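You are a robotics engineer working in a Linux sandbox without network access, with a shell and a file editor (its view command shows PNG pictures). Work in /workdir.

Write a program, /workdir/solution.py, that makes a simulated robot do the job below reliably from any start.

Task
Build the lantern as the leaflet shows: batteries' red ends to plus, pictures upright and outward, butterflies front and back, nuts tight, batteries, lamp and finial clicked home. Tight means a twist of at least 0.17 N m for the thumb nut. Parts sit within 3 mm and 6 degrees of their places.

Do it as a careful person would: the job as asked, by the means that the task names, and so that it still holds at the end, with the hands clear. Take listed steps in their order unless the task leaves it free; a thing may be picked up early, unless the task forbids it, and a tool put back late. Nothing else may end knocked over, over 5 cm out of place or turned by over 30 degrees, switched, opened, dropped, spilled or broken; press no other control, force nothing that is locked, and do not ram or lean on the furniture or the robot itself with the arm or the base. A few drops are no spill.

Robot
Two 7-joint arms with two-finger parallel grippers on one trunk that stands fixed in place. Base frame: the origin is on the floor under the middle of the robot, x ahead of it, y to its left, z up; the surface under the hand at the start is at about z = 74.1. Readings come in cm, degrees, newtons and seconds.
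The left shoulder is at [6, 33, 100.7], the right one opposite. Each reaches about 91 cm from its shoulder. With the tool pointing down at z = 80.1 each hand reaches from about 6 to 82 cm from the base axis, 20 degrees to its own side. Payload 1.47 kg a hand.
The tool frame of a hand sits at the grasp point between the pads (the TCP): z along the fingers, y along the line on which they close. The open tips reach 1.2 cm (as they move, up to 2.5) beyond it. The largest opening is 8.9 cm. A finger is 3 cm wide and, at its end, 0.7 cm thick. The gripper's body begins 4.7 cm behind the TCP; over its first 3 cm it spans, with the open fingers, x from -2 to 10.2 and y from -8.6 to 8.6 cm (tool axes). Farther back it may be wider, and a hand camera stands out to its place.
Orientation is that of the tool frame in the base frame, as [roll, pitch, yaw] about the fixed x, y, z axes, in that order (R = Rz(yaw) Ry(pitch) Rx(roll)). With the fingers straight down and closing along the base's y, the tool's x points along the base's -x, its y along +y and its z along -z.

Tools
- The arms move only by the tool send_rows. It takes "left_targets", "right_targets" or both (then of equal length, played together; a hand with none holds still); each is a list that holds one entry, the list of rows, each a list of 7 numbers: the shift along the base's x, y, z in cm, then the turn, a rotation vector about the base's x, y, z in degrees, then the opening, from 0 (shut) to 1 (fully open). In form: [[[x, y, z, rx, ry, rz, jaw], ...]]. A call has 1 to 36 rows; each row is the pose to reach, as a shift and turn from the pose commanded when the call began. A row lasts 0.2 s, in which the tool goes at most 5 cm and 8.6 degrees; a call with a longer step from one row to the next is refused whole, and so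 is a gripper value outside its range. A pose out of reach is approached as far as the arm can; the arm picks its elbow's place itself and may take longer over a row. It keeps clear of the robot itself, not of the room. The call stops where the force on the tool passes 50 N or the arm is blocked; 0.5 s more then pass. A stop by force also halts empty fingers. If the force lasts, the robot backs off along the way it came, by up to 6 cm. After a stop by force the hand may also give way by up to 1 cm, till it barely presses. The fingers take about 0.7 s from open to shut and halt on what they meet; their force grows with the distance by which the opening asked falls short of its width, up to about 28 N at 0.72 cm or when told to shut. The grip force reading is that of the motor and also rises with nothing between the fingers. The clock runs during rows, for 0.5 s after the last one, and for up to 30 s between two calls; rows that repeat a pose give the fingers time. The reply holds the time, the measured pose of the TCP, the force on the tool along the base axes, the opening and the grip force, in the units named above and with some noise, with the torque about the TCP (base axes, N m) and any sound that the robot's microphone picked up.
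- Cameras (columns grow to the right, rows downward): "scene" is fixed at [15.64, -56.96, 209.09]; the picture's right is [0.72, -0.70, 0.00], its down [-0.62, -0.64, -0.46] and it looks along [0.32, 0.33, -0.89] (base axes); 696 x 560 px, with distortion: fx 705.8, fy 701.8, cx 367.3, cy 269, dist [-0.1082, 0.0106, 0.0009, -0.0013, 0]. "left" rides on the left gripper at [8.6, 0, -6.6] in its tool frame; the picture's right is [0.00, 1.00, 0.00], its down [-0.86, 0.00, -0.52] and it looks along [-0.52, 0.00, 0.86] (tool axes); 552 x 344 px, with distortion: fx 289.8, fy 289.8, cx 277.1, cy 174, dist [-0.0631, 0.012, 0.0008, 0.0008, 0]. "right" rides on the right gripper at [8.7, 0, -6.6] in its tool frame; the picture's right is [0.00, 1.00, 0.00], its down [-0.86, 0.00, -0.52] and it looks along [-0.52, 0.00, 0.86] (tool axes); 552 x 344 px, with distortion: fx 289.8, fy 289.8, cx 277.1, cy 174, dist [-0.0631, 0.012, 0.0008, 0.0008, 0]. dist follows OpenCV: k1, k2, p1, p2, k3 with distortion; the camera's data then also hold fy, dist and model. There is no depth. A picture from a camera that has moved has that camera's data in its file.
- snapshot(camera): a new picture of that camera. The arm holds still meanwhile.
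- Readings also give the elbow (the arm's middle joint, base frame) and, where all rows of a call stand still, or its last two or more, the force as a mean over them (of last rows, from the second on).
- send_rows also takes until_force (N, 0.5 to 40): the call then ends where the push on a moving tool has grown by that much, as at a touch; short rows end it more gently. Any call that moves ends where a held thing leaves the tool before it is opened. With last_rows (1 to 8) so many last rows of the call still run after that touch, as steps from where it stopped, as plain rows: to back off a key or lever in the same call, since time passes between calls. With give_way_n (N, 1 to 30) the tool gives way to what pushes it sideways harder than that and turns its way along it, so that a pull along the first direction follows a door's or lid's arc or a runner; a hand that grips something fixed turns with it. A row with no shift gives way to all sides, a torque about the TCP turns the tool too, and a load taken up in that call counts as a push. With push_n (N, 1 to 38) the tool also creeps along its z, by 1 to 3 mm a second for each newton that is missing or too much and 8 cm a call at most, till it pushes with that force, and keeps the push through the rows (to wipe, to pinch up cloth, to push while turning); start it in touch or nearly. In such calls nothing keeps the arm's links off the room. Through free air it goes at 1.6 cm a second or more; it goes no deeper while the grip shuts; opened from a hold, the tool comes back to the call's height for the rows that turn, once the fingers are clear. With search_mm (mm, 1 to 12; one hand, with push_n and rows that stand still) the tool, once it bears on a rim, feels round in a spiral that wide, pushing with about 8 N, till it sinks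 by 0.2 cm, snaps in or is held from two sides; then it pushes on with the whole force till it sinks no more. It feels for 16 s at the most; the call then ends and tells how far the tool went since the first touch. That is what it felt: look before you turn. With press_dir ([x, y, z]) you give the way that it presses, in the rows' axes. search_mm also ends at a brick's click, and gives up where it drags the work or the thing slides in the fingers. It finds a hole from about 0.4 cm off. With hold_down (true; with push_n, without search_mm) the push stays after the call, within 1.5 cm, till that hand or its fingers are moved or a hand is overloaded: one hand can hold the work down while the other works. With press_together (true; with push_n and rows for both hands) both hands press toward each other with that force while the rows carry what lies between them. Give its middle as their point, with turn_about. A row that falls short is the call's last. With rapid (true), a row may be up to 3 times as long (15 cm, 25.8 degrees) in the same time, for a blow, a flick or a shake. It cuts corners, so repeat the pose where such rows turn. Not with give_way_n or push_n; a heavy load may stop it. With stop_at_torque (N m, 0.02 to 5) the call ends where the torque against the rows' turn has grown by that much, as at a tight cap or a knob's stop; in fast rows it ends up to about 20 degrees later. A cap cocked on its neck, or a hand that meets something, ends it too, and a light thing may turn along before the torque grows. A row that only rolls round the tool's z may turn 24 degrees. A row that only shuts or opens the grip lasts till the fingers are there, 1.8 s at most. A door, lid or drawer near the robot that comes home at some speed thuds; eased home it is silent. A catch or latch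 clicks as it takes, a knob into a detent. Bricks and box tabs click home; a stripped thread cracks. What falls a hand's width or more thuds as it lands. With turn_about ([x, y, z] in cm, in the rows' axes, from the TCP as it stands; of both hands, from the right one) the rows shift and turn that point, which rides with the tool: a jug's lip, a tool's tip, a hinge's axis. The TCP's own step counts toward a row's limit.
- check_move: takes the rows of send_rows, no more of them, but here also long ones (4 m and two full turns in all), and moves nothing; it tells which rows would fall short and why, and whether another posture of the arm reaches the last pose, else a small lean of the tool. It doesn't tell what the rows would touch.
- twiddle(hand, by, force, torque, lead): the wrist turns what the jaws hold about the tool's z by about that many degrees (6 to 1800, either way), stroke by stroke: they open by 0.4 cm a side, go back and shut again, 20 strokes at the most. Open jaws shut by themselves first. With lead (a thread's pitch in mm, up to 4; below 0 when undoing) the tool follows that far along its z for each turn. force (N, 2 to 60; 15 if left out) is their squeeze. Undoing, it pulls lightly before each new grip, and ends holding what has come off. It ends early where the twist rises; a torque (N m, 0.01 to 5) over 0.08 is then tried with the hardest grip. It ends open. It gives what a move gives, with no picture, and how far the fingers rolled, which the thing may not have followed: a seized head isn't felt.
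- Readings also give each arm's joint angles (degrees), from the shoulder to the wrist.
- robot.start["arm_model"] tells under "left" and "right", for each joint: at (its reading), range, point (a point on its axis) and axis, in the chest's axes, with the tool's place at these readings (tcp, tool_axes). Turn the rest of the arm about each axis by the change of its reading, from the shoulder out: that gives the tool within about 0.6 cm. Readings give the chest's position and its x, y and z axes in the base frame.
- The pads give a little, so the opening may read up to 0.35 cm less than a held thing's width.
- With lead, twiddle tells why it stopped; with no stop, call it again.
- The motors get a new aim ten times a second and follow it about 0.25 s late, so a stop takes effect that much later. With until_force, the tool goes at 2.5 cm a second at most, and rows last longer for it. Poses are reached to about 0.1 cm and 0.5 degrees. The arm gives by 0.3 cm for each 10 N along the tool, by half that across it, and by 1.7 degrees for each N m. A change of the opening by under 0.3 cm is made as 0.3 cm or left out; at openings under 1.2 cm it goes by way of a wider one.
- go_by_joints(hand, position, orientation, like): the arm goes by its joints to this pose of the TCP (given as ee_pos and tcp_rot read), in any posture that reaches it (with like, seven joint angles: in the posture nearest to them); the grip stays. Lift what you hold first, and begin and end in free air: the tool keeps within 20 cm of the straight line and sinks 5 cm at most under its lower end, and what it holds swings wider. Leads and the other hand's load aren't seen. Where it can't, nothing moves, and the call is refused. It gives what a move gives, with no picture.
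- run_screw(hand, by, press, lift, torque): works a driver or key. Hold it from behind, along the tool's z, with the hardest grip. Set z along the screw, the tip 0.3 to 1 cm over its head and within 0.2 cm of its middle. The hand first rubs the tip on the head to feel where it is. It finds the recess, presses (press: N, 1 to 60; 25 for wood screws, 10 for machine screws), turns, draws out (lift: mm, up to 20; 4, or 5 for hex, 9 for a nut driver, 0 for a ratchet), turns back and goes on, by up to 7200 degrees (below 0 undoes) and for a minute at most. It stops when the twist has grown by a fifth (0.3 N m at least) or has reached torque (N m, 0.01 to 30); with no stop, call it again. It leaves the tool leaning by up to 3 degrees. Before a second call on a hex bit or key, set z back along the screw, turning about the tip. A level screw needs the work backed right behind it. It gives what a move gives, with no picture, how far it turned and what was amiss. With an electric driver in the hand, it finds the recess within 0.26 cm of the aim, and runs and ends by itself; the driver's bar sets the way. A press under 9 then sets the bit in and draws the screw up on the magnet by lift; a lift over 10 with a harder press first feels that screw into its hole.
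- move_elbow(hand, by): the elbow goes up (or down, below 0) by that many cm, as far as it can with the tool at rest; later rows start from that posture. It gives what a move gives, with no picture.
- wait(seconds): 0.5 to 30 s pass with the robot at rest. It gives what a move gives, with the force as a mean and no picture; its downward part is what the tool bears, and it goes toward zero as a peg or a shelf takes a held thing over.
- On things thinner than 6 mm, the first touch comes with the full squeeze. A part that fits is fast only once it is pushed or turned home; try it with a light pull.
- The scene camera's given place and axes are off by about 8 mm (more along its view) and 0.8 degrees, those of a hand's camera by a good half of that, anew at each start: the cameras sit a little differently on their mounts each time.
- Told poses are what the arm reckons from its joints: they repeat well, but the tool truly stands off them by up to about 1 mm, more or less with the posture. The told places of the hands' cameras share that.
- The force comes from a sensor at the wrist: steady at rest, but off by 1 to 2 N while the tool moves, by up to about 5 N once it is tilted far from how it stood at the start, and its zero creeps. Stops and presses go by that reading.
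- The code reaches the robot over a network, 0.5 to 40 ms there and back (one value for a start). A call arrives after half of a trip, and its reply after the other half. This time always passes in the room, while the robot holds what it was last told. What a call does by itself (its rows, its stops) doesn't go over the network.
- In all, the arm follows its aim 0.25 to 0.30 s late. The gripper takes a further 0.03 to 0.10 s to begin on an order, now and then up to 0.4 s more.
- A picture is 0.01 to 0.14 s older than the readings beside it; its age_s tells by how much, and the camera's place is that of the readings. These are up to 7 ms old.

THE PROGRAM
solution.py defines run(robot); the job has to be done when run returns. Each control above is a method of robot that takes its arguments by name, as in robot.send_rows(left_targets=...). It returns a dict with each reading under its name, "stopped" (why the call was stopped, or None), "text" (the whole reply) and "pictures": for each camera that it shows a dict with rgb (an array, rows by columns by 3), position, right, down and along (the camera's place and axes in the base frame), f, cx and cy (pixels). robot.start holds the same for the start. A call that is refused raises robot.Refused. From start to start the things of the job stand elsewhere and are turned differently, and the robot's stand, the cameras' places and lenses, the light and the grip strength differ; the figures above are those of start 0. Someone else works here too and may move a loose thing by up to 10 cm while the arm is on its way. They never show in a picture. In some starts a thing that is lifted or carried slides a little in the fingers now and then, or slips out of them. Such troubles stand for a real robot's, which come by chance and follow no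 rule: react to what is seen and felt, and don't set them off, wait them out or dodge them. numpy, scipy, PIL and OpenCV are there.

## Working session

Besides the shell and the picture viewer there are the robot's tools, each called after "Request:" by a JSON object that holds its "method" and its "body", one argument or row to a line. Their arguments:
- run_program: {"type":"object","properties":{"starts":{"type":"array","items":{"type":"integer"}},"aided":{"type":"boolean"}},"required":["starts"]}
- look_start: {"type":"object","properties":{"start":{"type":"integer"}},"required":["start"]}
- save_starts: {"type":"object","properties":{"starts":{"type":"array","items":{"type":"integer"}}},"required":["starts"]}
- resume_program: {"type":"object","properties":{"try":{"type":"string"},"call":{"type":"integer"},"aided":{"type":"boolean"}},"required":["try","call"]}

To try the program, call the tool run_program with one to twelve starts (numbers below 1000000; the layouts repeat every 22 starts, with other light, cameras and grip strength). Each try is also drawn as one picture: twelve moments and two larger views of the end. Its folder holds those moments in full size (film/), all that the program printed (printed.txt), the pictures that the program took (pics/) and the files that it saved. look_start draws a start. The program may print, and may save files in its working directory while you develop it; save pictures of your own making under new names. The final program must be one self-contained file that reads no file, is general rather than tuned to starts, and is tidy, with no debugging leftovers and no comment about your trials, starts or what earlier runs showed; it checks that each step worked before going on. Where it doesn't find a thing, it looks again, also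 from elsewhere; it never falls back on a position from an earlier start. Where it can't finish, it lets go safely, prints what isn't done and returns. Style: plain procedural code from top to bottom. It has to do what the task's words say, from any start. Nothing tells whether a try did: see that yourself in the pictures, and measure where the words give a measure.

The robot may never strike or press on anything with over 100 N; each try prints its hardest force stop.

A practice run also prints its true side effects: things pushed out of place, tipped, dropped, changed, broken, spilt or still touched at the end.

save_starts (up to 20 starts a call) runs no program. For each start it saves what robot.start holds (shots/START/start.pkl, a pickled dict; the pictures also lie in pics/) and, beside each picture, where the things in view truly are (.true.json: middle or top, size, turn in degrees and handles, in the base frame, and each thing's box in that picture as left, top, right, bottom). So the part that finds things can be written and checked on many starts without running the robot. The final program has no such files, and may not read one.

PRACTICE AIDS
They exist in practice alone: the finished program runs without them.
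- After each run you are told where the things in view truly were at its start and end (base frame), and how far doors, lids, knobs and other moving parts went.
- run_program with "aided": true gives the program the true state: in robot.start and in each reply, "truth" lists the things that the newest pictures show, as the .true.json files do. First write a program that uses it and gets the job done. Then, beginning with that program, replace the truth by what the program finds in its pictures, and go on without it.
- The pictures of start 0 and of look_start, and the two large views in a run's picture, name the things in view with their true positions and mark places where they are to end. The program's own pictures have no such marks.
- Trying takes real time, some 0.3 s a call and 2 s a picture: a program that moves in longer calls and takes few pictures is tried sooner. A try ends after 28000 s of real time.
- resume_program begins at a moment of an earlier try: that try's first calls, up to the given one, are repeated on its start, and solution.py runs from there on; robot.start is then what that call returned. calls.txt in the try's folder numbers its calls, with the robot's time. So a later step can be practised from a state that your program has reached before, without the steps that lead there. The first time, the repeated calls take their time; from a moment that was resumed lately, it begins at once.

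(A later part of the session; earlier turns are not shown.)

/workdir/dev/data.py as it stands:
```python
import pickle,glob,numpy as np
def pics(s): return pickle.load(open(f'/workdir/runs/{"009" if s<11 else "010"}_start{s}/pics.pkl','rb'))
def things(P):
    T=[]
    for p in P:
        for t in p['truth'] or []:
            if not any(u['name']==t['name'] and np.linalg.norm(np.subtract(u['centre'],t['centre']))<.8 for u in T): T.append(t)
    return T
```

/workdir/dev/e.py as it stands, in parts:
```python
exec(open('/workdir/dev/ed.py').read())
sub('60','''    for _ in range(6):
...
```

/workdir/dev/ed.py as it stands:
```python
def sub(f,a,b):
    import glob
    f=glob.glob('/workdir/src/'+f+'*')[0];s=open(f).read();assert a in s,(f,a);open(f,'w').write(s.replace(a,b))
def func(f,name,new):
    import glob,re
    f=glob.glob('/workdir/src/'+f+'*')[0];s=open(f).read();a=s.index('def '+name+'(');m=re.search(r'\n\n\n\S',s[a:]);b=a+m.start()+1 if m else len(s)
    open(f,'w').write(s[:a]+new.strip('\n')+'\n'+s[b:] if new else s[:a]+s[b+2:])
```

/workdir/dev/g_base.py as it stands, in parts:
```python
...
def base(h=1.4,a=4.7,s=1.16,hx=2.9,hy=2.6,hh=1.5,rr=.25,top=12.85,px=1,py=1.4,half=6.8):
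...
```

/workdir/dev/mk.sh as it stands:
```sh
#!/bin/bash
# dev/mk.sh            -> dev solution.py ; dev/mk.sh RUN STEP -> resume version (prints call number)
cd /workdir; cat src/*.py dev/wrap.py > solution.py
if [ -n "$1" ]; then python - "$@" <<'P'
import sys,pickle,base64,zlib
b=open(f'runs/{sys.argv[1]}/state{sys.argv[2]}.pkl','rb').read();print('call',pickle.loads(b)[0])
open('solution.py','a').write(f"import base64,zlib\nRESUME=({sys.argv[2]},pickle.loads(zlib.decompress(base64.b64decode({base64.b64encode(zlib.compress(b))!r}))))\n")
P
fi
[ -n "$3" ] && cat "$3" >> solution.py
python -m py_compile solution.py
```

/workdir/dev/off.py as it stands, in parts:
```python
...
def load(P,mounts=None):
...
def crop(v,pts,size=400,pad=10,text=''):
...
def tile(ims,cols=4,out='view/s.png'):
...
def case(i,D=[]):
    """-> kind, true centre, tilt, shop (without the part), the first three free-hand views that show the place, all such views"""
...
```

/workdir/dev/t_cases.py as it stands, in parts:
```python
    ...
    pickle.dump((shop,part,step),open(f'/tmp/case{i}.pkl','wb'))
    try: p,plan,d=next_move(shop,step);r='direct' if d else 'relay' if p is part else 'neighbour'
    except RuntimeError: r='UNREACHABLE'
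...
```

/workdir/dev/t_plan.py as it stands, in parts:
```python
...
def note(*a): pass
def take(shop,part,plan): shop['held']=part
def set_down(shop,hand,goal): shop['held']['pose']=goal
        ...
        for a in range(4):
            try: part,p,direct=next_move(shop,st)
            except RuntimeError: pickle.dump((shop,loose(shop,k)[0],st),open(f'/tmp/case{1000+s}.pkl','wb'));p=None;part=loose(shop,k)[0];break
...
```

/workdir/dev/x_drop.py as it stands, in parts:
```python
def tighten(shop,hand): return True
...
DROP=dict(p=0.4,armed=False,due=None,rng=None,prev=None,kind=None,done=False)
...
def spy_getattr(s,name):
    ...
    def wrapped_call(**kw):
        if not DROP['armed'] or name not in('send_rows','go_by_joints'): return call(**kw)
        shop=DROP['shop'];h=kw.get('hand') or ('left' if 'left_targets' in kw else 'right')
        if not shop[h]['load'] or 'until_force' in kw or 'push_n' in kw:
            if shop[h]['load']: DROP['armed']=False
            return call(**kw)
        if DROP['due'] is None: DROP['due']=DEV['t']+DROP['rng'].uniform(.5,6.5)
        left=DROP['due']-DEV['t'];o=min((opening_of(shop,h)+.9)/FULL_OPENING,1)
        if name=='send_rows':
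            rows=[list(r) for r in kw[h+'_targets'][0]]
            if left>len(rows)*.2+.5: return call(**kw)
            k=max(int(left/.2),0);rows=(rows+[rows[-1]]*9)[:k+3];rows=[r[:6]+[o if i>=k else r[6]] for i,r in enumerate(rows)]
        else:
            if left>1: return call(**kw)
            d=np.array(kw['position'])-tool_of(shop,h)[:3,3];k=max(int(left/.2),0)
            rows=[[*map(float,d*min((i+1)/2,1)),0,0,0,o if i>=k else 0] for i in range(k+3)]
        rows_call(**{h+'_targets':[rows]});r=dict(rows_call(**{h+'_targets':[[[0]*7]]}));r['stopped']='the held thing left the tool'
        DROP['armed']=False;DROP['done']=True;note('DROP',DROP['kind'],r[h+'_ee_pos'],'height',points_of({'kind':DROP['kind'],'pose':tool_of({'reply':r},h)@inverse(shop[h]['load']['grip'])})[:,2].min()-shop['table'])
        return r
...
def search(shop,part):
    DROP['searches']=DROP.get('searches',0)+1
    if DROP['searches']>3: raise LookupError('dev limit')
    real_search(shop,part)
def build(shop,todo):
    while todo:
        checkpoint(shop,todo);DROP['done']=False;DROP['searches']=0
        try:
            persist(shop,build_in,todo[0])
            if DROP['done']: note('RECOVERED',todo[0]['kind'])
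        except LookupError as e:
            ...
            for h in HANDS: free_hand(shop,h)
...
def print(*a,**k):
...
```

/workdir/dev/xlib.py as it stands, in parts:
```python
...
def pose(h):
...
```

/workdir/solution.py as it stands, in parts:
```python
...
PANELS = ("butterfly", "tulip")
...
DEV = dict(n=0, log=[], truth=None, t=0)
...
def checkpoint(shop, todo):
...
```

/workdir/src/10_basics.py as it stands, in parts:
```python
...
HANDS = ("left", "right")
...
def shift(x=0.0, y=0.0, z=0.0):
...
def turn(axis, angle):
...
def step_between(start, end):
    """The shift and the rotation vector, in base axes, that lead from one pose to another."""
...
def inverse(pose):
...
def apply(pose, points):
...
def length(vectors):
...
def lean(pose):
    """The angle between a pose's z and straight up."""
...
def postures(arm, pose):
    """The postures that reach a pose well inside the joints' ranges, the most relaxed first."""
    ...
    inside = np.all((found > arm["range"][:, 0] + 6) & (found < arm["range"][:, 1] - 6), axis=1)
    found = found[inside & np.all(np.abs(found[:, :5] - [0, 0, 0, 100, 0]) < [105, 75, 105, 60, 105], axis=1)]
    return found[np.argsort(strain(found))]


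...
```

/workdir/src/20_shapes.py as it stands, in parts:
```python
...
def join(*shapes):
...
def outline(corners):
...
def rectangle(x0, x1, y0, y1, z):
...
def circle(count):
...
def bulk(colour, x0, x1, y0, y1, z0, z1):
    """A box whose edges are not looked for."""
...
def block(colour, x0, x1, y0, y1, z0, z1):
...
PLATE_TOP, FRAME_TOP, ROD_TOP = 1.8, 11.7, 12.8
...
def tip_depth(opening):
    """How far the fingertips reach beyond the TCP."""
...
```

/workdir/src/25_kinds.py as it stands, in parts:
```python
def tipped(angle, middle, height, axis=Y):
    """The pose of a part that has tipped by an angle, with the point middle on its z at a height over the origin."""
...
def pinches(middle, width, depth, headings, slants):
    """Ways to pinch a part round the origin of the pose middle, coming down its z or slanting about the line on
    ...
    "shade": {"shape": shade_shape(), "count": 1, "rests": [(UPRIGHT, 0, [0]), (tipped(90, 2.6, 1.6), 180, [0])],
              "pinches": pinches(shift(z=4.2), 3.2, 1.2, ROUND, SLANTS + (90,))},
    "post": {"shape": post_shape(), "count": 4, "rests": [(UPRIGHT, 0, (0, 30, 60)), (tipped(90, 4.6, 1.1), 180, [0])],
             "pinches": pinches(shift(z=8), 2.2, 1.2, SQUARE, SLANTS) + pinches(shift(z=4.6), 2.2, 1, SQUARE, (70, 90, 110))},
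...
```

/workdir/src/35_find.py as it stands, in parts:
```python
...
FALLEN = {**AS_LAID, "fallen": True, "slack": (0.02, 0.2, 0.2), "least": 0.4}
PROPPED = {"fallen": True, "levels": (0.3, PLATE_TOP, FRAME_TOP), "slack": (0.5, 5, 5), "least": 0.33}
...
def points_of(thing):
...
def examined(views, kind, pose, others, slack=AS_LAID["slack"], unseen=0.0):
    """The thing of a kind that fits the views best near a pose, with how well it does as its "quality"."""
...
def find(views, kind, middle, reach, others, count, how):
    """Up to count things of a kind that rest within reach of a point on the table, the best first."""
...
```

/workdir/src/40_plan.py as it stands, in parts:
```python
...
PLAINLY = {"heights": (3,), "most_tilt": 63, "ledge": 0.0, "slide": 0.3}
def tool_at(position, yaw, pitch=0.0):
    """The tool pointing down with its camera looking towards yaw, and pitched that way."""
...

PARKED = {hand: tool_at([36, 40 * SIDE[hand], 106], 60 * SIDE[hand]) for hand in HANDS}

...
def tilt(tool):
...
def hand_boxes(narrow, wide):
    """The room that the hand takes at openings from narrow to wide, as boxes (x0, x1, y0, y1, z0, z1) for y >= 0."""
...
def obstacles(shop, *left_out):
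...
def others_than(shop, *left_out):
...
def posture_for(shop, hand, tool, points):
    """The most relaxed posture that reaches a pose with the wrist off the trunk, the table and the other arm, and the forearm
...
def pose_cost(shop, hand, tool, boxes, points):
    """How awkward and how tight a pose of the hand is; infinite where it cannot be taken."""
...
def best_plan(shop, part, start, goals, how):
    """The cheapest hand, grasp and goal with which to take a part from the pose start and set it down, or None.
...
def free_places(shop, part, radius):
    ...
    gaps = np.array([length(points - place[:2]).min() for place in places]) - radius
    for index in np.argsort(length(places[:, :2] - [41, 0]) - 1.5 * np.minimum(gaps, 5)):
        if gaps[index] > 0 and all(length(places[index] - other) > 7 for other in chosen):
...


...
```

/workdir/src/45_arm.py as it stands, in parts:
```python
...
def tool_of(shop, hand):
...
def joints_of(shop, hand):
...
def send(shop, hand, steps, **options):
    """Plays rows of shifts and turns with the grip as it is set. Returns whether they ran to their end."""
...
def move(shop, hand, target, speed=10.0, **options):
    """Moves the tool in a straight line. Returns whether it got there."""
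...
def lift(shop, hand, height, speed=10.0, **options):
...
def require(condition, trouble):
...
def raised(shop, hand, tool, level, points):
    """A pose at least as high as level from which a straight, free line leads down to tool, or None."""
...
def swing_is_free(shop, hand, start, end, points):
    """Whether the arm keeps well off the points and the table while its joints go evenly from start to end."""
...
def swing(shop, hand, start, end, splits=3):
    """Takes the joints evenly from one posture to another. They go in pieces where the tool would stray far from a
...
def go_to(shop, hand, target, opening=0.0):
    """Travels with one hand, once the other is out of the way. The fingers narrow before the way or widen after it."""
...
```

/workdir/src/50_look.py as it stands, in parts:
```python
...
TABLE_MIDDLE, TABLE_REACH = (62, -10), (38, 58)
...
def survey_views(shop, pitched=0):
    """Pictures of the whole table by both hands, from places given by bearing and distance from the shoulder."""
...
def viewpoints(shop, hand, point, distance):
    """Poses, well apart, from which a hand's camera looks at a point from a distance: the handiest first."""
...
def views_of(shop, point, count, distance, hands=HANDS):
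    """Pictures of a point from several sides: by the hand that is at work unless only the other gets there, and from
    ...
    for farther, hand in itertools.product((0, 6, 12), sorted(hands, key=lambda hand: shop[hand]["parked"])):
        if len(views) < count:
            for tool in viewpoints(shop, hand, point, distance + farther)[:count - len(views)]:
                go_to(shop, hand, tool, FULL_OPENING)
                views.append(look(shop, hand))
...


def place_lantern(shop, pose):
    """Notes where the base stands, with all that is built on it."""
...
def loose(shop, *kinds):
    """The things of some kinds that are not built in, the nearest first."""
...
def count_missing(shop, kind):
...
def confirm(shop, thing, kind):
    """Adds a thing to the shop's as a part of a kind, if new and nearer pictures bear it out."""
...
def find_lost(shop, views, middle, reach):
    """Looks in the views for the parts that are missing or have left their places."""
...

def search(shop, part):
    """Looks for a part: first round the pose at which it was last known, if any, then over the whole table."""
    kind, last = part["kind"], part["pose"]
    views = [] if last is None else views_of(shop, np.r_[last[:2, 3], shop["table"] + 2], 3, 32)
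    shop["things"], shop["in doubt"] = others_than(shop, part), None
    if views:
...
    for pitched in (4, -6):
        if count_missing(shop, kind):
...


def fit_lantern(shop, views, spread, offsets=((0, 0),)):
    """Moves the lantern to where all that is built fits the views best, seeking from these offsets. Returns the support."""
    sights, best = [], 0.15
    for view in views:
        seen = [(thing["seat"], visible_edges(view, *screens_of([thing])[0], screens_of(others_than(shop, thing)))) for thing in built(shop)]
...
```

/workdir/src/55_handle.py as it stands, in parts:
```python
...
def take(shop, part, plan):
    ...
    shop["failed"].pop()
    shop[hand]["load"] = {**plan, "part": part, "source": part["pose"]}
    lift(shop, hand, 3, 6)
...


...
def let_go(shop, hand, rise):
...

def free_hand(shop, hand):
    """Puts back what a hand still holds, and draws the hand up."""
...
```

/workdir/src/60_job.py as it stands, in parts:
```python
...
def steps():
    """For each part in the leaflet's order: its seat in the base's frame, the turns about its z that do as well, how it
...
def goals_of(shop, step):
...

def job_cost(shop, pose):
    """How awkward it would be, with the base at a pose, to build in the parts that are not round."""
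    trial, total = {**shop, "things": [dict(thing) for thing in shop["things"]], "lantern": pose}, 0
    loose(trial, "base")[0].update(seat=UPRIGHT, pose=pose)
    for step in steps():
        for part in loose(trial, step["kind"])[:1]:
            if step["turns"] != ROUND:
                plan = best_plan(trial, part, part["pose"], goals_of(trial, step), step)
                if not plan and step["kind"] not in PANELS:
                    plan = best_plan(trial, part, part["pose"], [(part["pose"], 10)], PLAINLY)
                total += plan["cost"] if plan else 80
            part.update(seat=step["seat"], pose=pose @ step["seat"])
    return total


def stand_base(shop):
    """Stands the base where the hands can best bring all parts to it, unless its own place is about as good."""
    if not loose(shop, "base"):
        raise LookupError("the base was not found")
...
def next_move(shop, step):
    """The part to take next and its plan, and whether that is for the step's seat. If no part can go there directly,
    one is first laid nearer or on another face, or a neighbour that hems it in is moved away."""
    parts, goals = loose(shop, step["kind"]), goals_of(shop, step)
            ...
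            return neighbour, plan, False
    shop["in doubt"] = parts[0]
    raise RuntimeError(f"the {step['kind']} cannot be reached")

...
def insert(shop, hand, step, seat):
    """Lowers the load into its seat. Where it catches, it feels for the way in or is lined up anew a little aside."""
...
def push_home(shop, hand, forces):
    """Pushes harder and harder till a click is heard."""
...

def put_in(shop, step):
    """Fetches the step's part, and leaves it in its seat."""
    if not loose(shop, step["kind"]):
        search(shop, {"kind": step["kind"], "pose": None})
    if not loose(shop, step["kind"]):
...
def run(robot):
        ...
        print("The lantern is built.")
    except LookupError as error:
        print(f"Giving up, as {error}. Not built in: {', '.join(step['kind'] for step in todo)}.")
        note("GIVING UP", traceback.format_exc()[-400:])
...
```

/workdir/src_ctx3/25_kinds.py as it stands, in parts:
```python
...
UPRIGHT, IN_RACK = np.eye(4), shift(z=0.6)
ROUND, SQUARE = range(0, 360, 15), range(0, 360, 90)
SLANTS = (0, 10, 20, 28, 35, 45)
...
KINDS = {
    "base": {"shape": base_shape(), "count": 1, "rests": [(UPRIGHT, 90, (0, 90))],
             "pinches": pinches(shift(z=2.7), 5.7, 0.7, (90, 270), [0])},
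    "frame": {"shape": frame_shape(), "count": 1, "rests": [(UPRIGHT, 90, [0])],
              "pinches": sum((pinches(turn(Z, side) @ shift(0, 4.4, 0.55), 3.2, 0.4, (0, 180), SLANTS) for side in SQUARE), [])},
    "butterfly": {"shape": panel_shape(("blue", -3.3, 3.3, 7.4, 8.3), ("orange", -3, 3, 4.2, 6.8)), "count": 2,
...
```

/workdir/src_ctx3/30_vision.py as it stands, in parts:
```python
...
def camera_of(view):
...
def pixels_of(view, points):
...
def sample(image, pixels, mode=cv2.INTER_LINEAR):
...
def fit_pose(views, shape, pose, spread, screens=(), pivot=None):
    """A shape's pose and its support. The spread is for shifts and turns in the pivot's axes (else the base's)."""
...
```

```bash
cd /workdir && python - <<'E'
exec(open('dev/ed.py').read())
sub('10','[0, 0, 0, 100, 0]) < [105, 75, 105, 60, 105]','[0, 0, 0, 103, 0]) < [105, 75, 105, 63, 105]')
func('60','job_cost','''
def job_cost(shop, pose):
    """How awkward the job would be with the base at a pose. Of a round part, which is easily handed on, only the seat counts."""
    trial, total = {**shop, "things": [dict(thing) for thing in shop["things"]], "lantern": pose}, 0
    loose(trial, "base")[0].update(seat=UPRIGHT, pose=pose)
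    for step in steps():
        for part in loose(trial, step["kind"])[:1]:
            if step["turns"] == ROUND:
                tool = tool_at(apply(pose, step["seat"][:3, 3] + 2 * Z), 0)
                total += 80 * all(posture_for(shop, hand, tool, shop["clutter"]) is None for hand in HANDS)
            else:
                plan = best_plan(trial, part, part["pose"], goals_of(trial, step), step)
                if not plan and step["kind"] not in PANELS:
                    plan = best_plan(trial, part, part["pose"], [(part["pose"], 10)], PLAINLY)
                total += plan["cost"] if plan else 80
            part.update(seat=step["seat"], pose=pose @ step["seat"])
    return total
''')
sub('25','''"pinches": pinches(shift(z=4.2), 3.2, 1.2, ROUND, SLANTS + (90,))},''','''"pinches": pinches(shift(z=4.2), 3.2, 1.2, ROUND, SLANTS + (90,))
              + pinches(shift(z=2.6) @ turn(Y, -90), 5.2, 1.2, (90, 270), SLANTS)},''')
E
cat > /tmp/c.py <<'E'
exec(open('/workdir/dev/off.py').read())
ims=[]
for i in (57,46,97,102,58,69,74,82):
    kind,c,tl,shop,V,A=case(i);v=min(A,key=lambda v:length((camera_of(v)[:3,3]-c)*[1,1,.4]));ims.append(crop(v,c+10*circle(4),300,0,str(i)))
tile(ims,4)
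E
python /tmp/c.py;  (python dev/t_cases.py "k in ('tulip','butterfly')" > /tmp/c0.txt 2>&1 &); timeout 500 python dev/t_cases.py "k in ('post','shade','nut') and i>16" > /tmp/c1.txt 2>&1; cat /tmp/c0.txt /tmp/c1.txt | grep -v direct | cut -c1-160
```

```text
21 butterfly no views
28 butterfly 90 F 90 0.8 True [56.4 23.8 74.7] relay 10
29 tulip 90 F 90 0.79 True [51.4  8.1 74.7] relay 11
48 tulip 4 NOT FOUND [71.8 20.  79.8] 3 [0.48]
49 butterfly 83 P 83 0.75 True [67.  -5.7 75.7] relay 12
58 tulip 108 P 72 0.81 True [64.4 -3.6 75.4] UNREACHABLE 33
69 butterfly 90 P 89 0.7 True [76.2 -0.5 75.5] relay 11
19 shade 90 F 90 0.67 True [ 59.1 -18.2  75.8] relay 3
20 post 90 F 90 0.52 False [68.6 12.3 75.2] relay 4
25 shade 90 F 90 0.62 True [68.4  6.4 76.1] relay 3
26 post 0 NOT FOUND [44.5  2.9 80.9] 3 [0.66, 0.37, 0.36]
35 shade 90 F 90 0.72 True [ 44.5 -32.9  75.9] relay 3
46 shade 90 F 90 0.64 True [43.7  5.4 76.4] relay 3
47 post 90 F 90 0.59 False [60.1 41.  75.9] relay 4
57 post 90 F 90 0.62 False [46.5  3.9 74.9] UNREACHABLE 21
72 shade 90 F 90 0.63 True [66.7 -9.6 74.7] relay 3
73 post 90 F 90 0.65 True [72.  39.9 74.2] relay 3
95 shade 90 F 90 0.44 True [67.2 -4.3 74.6] relay 4
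96 shade 90 F 90 0.6 True [ 43.5 -16.3  74.6] relay 3
97 post 90 F 90 0.65 True [55.6 26.8 74.1] UNREACHABLE 22
```

View /workdir/view/s.png

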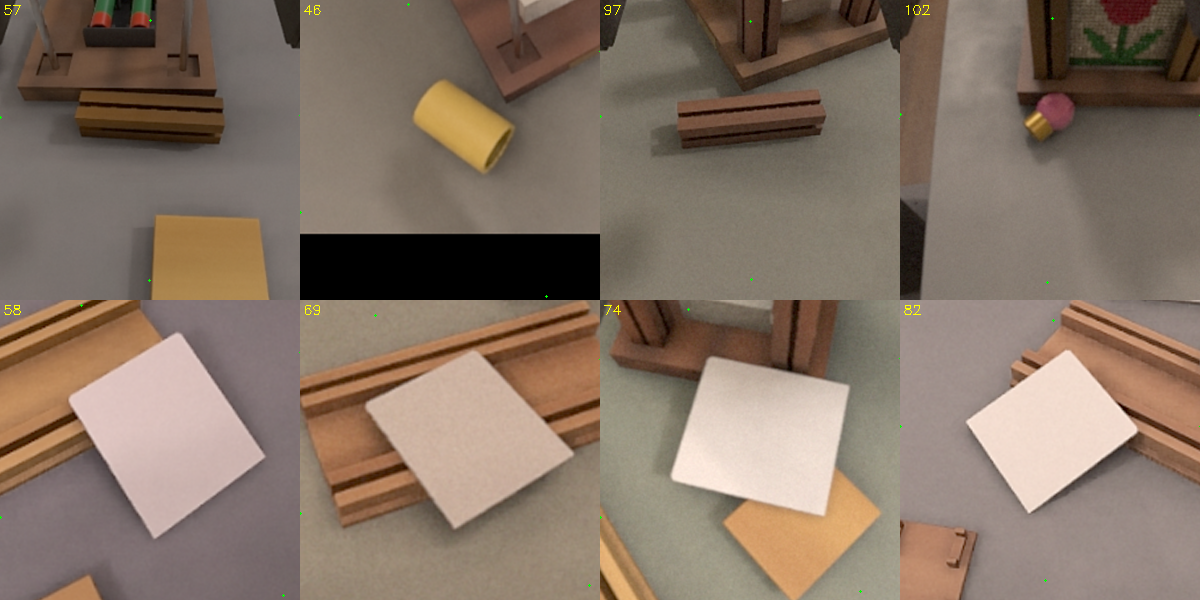

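```bash
cd /workdir && python - <<'E'
exec(open('dev/ed.py').read())
open('src/40_plan.py','a').write('''

def drag_plan(shop, part):
    """The hand, its pose with the shut fingertips on a part, and the shift that draws the part to more room; or None."""
    cloud, points, boxes = points_of(part), obstacles(shop, part), hand_boxes(0, 0)
    top = cloud.mean(axis=0)
    top[2] = cloud[length(cloud[:, :2] - top[:2]) < 1.3, 2].max()
    near = points[length(points - top) < 25, None, :2]

    def crowding(way):
        gaps = [length(near - (cloud[::4] + share * way)[:, :2]).min(axis=1) for share in (0.3, 0.6, 1)]
        return np.sum(np.exp(-np.array(gaps))) + length((top + way)[:2] - HANDIEST)

    tools = [tool_at(top, yaw, pitch) @ shift(-1.55 * np.sign(pitch), 0, -tip_depth(0))
             for yaw in range(0, 360, 30) for pitch in (0, -20, 20, -35)]
    for way in sorted((3 + 0.6 * length(np.ptp(cloud, axis=0))) * circle(16), key=crowding)[:4]:
        choices = [(tilt(tool) / 5 + sum(pose_cost(shop, hand, shift(*offset) @ tool, boxes, points) for offset in (0 * Z, 3 * Z, way / 2, way)),
                    hand, tool) for hand in HANDS for tool in tools]
        cost, hand, tool = min(choices, key=lambda choice: choice[0])
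        if cost < np.inf:
            return hand, tool, way
    return None
''')
sub('40','- [41, 0]) - 1.5','- HANDIEST) - 1.5')
sub('40','''PARKED = {hand''','''HANDIEST = (41, 0)
PARKED = {hand''')
func('45','travel','''
def route(shop, hand, target):
    """A way up, across and down to a pose in free air, no higher than is needed to keep clear, or None: the poses
    and the postures between which the arm swings across."""
    arm, tool, points = shop[hand], tool_of(shop, hand), obstacles(shop, shop[hand]["load"] and shop[hand]["load"]["part"])
    for level in shop["table"] + np.arange(0, 50, 5):
        up, over = raised(shop, hand, tool, level, points), raised(shop, hand, target, level, points)
        if up is None or over is None:
            continue
        starts, end = [joints_of(shop, hand)] if up is tool else postures(arm, up), posture_for(shop, hand, over, points)
        start = starts[np.argmin(length(starts - joints_of(shop, hand)))]
        if end is not None and swing_is_free(shop, hand, start, end, points):
            return up, over, start, end
    return None


def travel(shop, hand, target):
    way, shop[hand]["parked"] = route(shop, hand, target), False
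    require(way, "no free way was found")
    up, over, start, end = way
    require(np.allclose(up, tool_of(shop, hand)) or move(shop, hand, up), "the hand was stopped on its way up")
    swing(shop, hand, start, end)
    require(over is target or move(shop, hand, target), "the hand was stopped on its way down")
''')
sub('50','''        if len(views) < count:
            for tool in viewpoints(shop, hand, point, distance + farther)[:count - len(views)]:
''','''        for tool in viewpoints(shop, hand, point, distance + farther) if len(views) < count else ():
            if len(views) < count and route(shop, hand, tool):
''')
func('50','search','''
def search(shop, part):
    """Looks for a part: first where it was last known, if anywhere, and where it was going, then over the whole table."""
    kind, last = part["kind"], part.get("pose")
    views = [] if last is None else views_of(shop, np.r_[last[:2, 3], shop["table"] + 2], 3, 32)
    shop["things"], shop["in doubt"] = others_than(shop, part), None
    if "goal" in part:
        arrived = examined(views, kind, part["goal"], shop["things"], PROPPED["slack"])
        if arrived["quality"] > PROPPED["least"]:
            confirm(shop, arrived, kind)
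    if views:
        find_lost(shop, views, last[:2, 3], (18, 18))
    for pitched in (4, -6):
        if count_missing(shop, kind):
            find_lost(shop, survey_views(shop, pitched), TABLE_MIDDLE, TABLE_REACH)
''')
sub('60','{"kind": step["kind"], "pose": None}','{"kind": step["kind"]}')
sub('55','''    shop[hand]["load"] = {**plan, "part": part, "source": part["pose"]}''','''    shop[hand]["load"], part["goal"] = {**plan, "part": part, "source": part["pose"]}, plan["goal"]''')
sub('55','''def free_hand(''','''def drag(shop, part):
    """Draws a part that cannot be pinched where it lies into the open, with the shut fingertips pressed lightly on it."""
    plan, shop["in doubt"] = drag_plan(shop, part), part
    require(plan, f"the {part['kind']} cannot be reached")
    hand, tool, way = plan
    note("drag", part["kind"], hand, tilt(tool), tool[:3, 3], way)
    go_to(shop, hand, shift(z=3) @ tool)
    require(not lift(shop, hand, -3.8, 1.5, until_force=3), f"the fingers missed the {part['kind']}")
    send(shop, hand, [np.r_[share * way, 0, 0, 0] for share in np.linspace(0, 1, 30)], push_n=4, press_dir=[0, 0, -1])
    lift(shop, hand, 3, 6)
    search(shop, part)


def free_hand(''')
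sub('60','''    one is first laid nearer or on another face, or a neighbour that hems it in is moved away."""''','''    one is first laid nearer or on another face, or a neighbour that hems it in is moved away. The plan may be None."""''')
sub('60','''    shop["in doubt"] = parts[0]
    raise RuntimeError(f"the {step['kind']} cannot be reached")''','''    return parts[0], None, False''')
func('60','put_in','''
def fetch(shop, step):
    """Brings a part into the hand the way that the step's seat needs it. Returns the hand."""
    for _ in range(5):
        if not loose(shop, step["kind"]):
            search(shop, {"kind": step["kind"]})
        if not loose(shop, step["kind"]):
            raise LookupError(f"the {step['kind']} was not found")
        part, plan, direct = next_move(shop, step)
        if not plan:
            drag(shop, part)
            continue
        take(shop, part, plan)
        if direct:
            return plan["hand"]
        set_down(shop, plan["hand"], plan["goal"])
    raise RuntimeError(f"the {step['kind']} cannot be taken the way its seat needs")


def put_in(shop, step):
    """Puts a part into the step's seat, unless one has dropped into it. Returns the part and its pose on the base."""
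    shop["clicked"] = False
    for part, (goal, _) in itertools.product(loose(shop, step["kind"]), goals_of(shop, step)):
        if step["kind"] != "nut" and np.all(np.abs(step_between(goal, part["pose"])) < [0.3, 0.3, 0.2 + step["clicks"], 8, 8, 8]):
            return part, inverse(shop["lantern"]) @ goal
    hand = fetch(shop, step)
    part, seat = shop[hand]["load"]["part"], inverse(shop["lantern"]) @ shop[hand]["load"]["goal"]
    insert(shop, hand, step, seat)
    if step["clicks"]:
        push_home(shop, hand, (12, 22, 30))
    still_loose = step["kind"] == "nut" and not tighten(shop, hand)
    let_go(shop, hand, max(6, shop["table"] + ROD_TOP + 4 - tool_of(shop, hand)[2, 3]))
    if still_loose:
        raise LookupError("a nut did not get tight")
    return part, seat
''')
sub('60','''        put_in(shop, step)
    part = step["part"]''','''        step["part"], seat = put_in(shop, step)
        step["part"]["seat"], shop["in doubt"] = seat, None
        place_lantern(shop, shop["lantern"])
    part = step["part"]''')
sub('60','''    except LookupError as error:
        print(f"Giving up''','''    except Exception as error:
        print(f"Giving up''')
s=open('dev/t_cases.py').read().replace("r='direct' if d else","r='UNREACHABLE' if not plan else 'direct' if d else");open('dev/t_cases.py','w').write(s)
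s=open('dev/t_plan.py').read().replace("try: part,p,direct=next_move(shop,st)","try: part,p,direct=next_move(shop,st);require(p,'')");open('dev/t_plan.py','w').write(s)
E
cat > /tmp/c.py <<'E'
exec(open('/workdir/dev/off.py').read())
for i in (57,46,97,102,58,69,74,82):
    shop,part,step=pickle.load(open(f'/tmp/case{i}.pkl','rb'));t=time.time();p=drag_plan(shop,part)
    print(i,points_of(part).mean(0),shop['lantern'][:2,3],p and (p[0],round(tilt(p[1])),p[2]),round(time.time()-t))
for i in (18,56):
    kind,c,tl,shop,V,A=case(i);C=pickle.load(open('/workdir/dev/cases.pkl','rb'))[i]
    R=[examined(V,'lamp',shift(*c)@turn(Z,C[7]+y)@turn(X,139)@shift(z=-2.4),[],PROPPED['slack'],1) for y in (0,180)]
    S=[fit_pose(V,KINDS['lamp']['shape'],r['pose'],[.1]*3+[1]*3) for r in R];p,s=max(S,key=lambda x:x[1]);print(i,s,apply(p,[0,0,2.4])-[0,0,shop['table']],lean(p))
    for v in A[:6]: print([round(float((sample(v['image'],pixels_of(v,apply(p,np.array([q])))[None])[0,0]/v['table']).max()),1) for q in ([0,2.9,1.1],[0,0,2],[0,-2.7,1],[0,7,6])])
E
python /tmp/c.py;cat /tmp/c0.txt | tail -n +8
```

```text
57 [46.51  3.8  74.9 ] [37.72  1.67] ('left', 20, array([ 6.37, -6.37,  0.  ])) 1
46 [43.7   5.39 76.46] [33.99 -1.77] ('left', 0, array([ 7.56, -3.13,  0.  ])) 1
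97 [55.78 26.74 74.22] [43.65 29.3 ] ('left', 0, array([ 6.47, -6.47,  0.  ])) 1
102 [35.68 -4.13 75.48] [40.1  4. ] ('left', 20, array([-0.  , -6.24,  0.  ])) 1
58 [64.6  -3.59 75.4 ] [37.82  1.72] ('right', 0, array([-9.8 , -4.06,  0.  ])) 1
69 [76.96 -0.59 75.17] [35.9   3.73] ('right', 20, array([-9.43,  3.91,  0.  ])) 1
74 [59.11 13.21 74.97] [55.15  3.4 ] ('left', 20, array([ 0.  , 12.91,  0.  ])) 1
82 [71.41  2.39 75.52] [36.16 -0.1 ] ('right', 20, array([-12.81,   0.  ,   0.  ])) 1
18 0.13423946309547136 [ 73.45 -46.83   1.27] 139.19158640326634
[2.1, 2.2, 1.9, 1.0]
[0.7, 0.9, 0.8, 1.1]
[1.9, 2.2, 1.7, 1.1]
[1.5, 0.7, 0.2, 0.3]
[0.8, 1.2, 0.9, 1.0]
[0.8, 1.2, 1.1, 1.1]
56 0.19782743093630412 [ 37.45 -32.21   1.18] 155.7075820733766
[1.1, 1.1, 1.4, 1.0]
[1.3, 1.2, 0.4, 0.8]
[1.2, 1.2, 0.2, 1.2]
[0.8, 0.4, 0.6, 0.9]
[0.8, 1.0, 1.1, 0.8]
[1.5, 1.1, 0.7, 1.0]
74 tulip 90 P 89 0.84 True [58.9 13.4 74.9] UNREACHABLE 57
80 butterfly 2 F 1 0.72 False [68.5 -7.6 78.7] direct 2
81 tulip 88 F 90 0.74 True [68.3  5.7 74.1] relay 11
82 butterfly 104 P 76 0.86 True [71.1  2.9 75.3] relay 13
```

```bash
cd /workdir && cat > /tmp/c.py <<'E'
exec(open('/workdir/dev/off.py').read())
ims=[]
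for i in (18,56):
    kind,c,tl,shop,V,A=case(i)
    R=[examined(V,'lamp',shift(*c)@turn(Z,y)@turn(X,139)@shift(z=-2.4),[],FALLEN['slack'],1) for y in range(0,360,15)]
    S=[fit_pose(V,KINDS['lamp']['shape'],r['pose'],[.1]*3+[1]*3) for r in R];p,s=max(S,key=lambda x:x[1]);print(i,s,apply(p,[0,0,2.4])-[0,0,shop['table']],lean(p))
    for q in ([0,2.9,1.1],[0,0,2],[0,-2.7,1]): print([round(float((sample(v['image'],pixels_of(v,apply(p,np.array([q])))[None])[0,0]/v['table']).max()),1) for v in A])
    for name,col in (('wall',bulk('paper',-3.15,3.15,2.8,2.9,0,2.26)),('all',bulk('paper',-3.15,3.15,-2.9,2.9,0,2.26))):
        KINDS['u']={'shape':join(block(None,-3.15,3.15,-2.9,2.9,0,2.26),outline(rectangle(-2.9,2.9,-2.65,2.65,0)),col),'rests':[],'falls':[(tipped(139,2.4,2.0,X),360,(0,-25,25))]}
        for U in (V,A):
            f=find(U,'u',np.r_[c[:2]+3,shop['table']],(18,18),shop['things'],3,{**FALLEN,'least':.2});print(name,[(round(float(length(apply(x['pose'],2.4*Z)-c)),1),round(float(x['quality']),2)) for x in f])
E
python /tmp/c.py
```

```text
18 0.447491902141619 [ 72.6  -45.37   2.19] 139.70267324440397
[2.1, 1.9, 2.2, 1.4, 2.2, 2.2, 2.1]
[2.2, 1.8, 2.2, 0.7, 2.3, 2.2, 2.1]
[2.1, 0.7, 2.2, 1.4, 1.2, 1.1, 2.1]
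wall []
wall []
all []
all []
56 0.4676084012650591 [ 38.17 -31.28   2.08] 138.89965099622736
[1.6, 1.3, 1.2, 1.4, 1.3, 1.6, 1.5, 1.7]
[0.8, 1.3, 1.2, 0.4, 1.1, 0.9, 0.8, 0.9]
[1.0, 1.3, 0.9, 0.6, 0.9, 1.0, 1.0, 1.1]
wall [(0.2, 0.37)]
wall [(0.3, 0.39)]
all []
all []
```

```bash
cd /workdir; python - <<'E'
s=open('dev/x_drop.py').read()
import re
s=re.sub(r'WEIGHT=.*','WEIGHT=dict(base=0,battery=.25,lamp=0,shade=.5,post=.25,butterfly=.5,tulip=.5,frame=0,nut=.9,roof=0,finial=1)',s)
s=s.replace("""        checkpoint(shop,todo);DROP['done']=False;DROP['searches']=0
""","""        if len(steps())-len(todo) in (14,15,16) or DEV['t']>2700: todo.pop(0);continue
        checkpoint(shop,todo);DROP['done']=False;DROP['searches']=0;DROP['dragged']=False
""").replace("DROP['searches']>3","DROP['searches']>5")
s+='''
real_next=next_move
def next_move(shop,step):
    if DROP['done'] and not DROP['dragged']:
        DROP['dragged']=True;part=shop['things'][-1]
        if part['kind']==step['kind'] and part['seat'] is None and np.ptp(points_of(part)[:,2])<4 and points_of(part)[:,2].min()<shop['table']+2.5 and DROP['rng'].random()<.45: note('FORCED');return part,None,False
    return real_next(shop,step)
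'''
s=s.replace("uniform(.5,6.5)","uniform(.5,5.5)")
open('dev/x_drop.py','w').write(s)
E
pkill -f t_cases; dev/mk.sh "" "" dev/x_drop.py; python -m pyflakes solution.py 2>/dev/null | head; python dev/t_plan.py "[13]"; (python dev/t_find.py 0 > /tmp/f0.txt 2>&1; python dev/t_find.py 1 > /tmp/f1.txt 2>&1) &
```

```text
13 [32. 18.]0 14s buR6/7 tuL8/6 buL17/8 tuR17/7 nu(nu0)L0/3 nu(nu0)L0/4 roR10/3 57s
```

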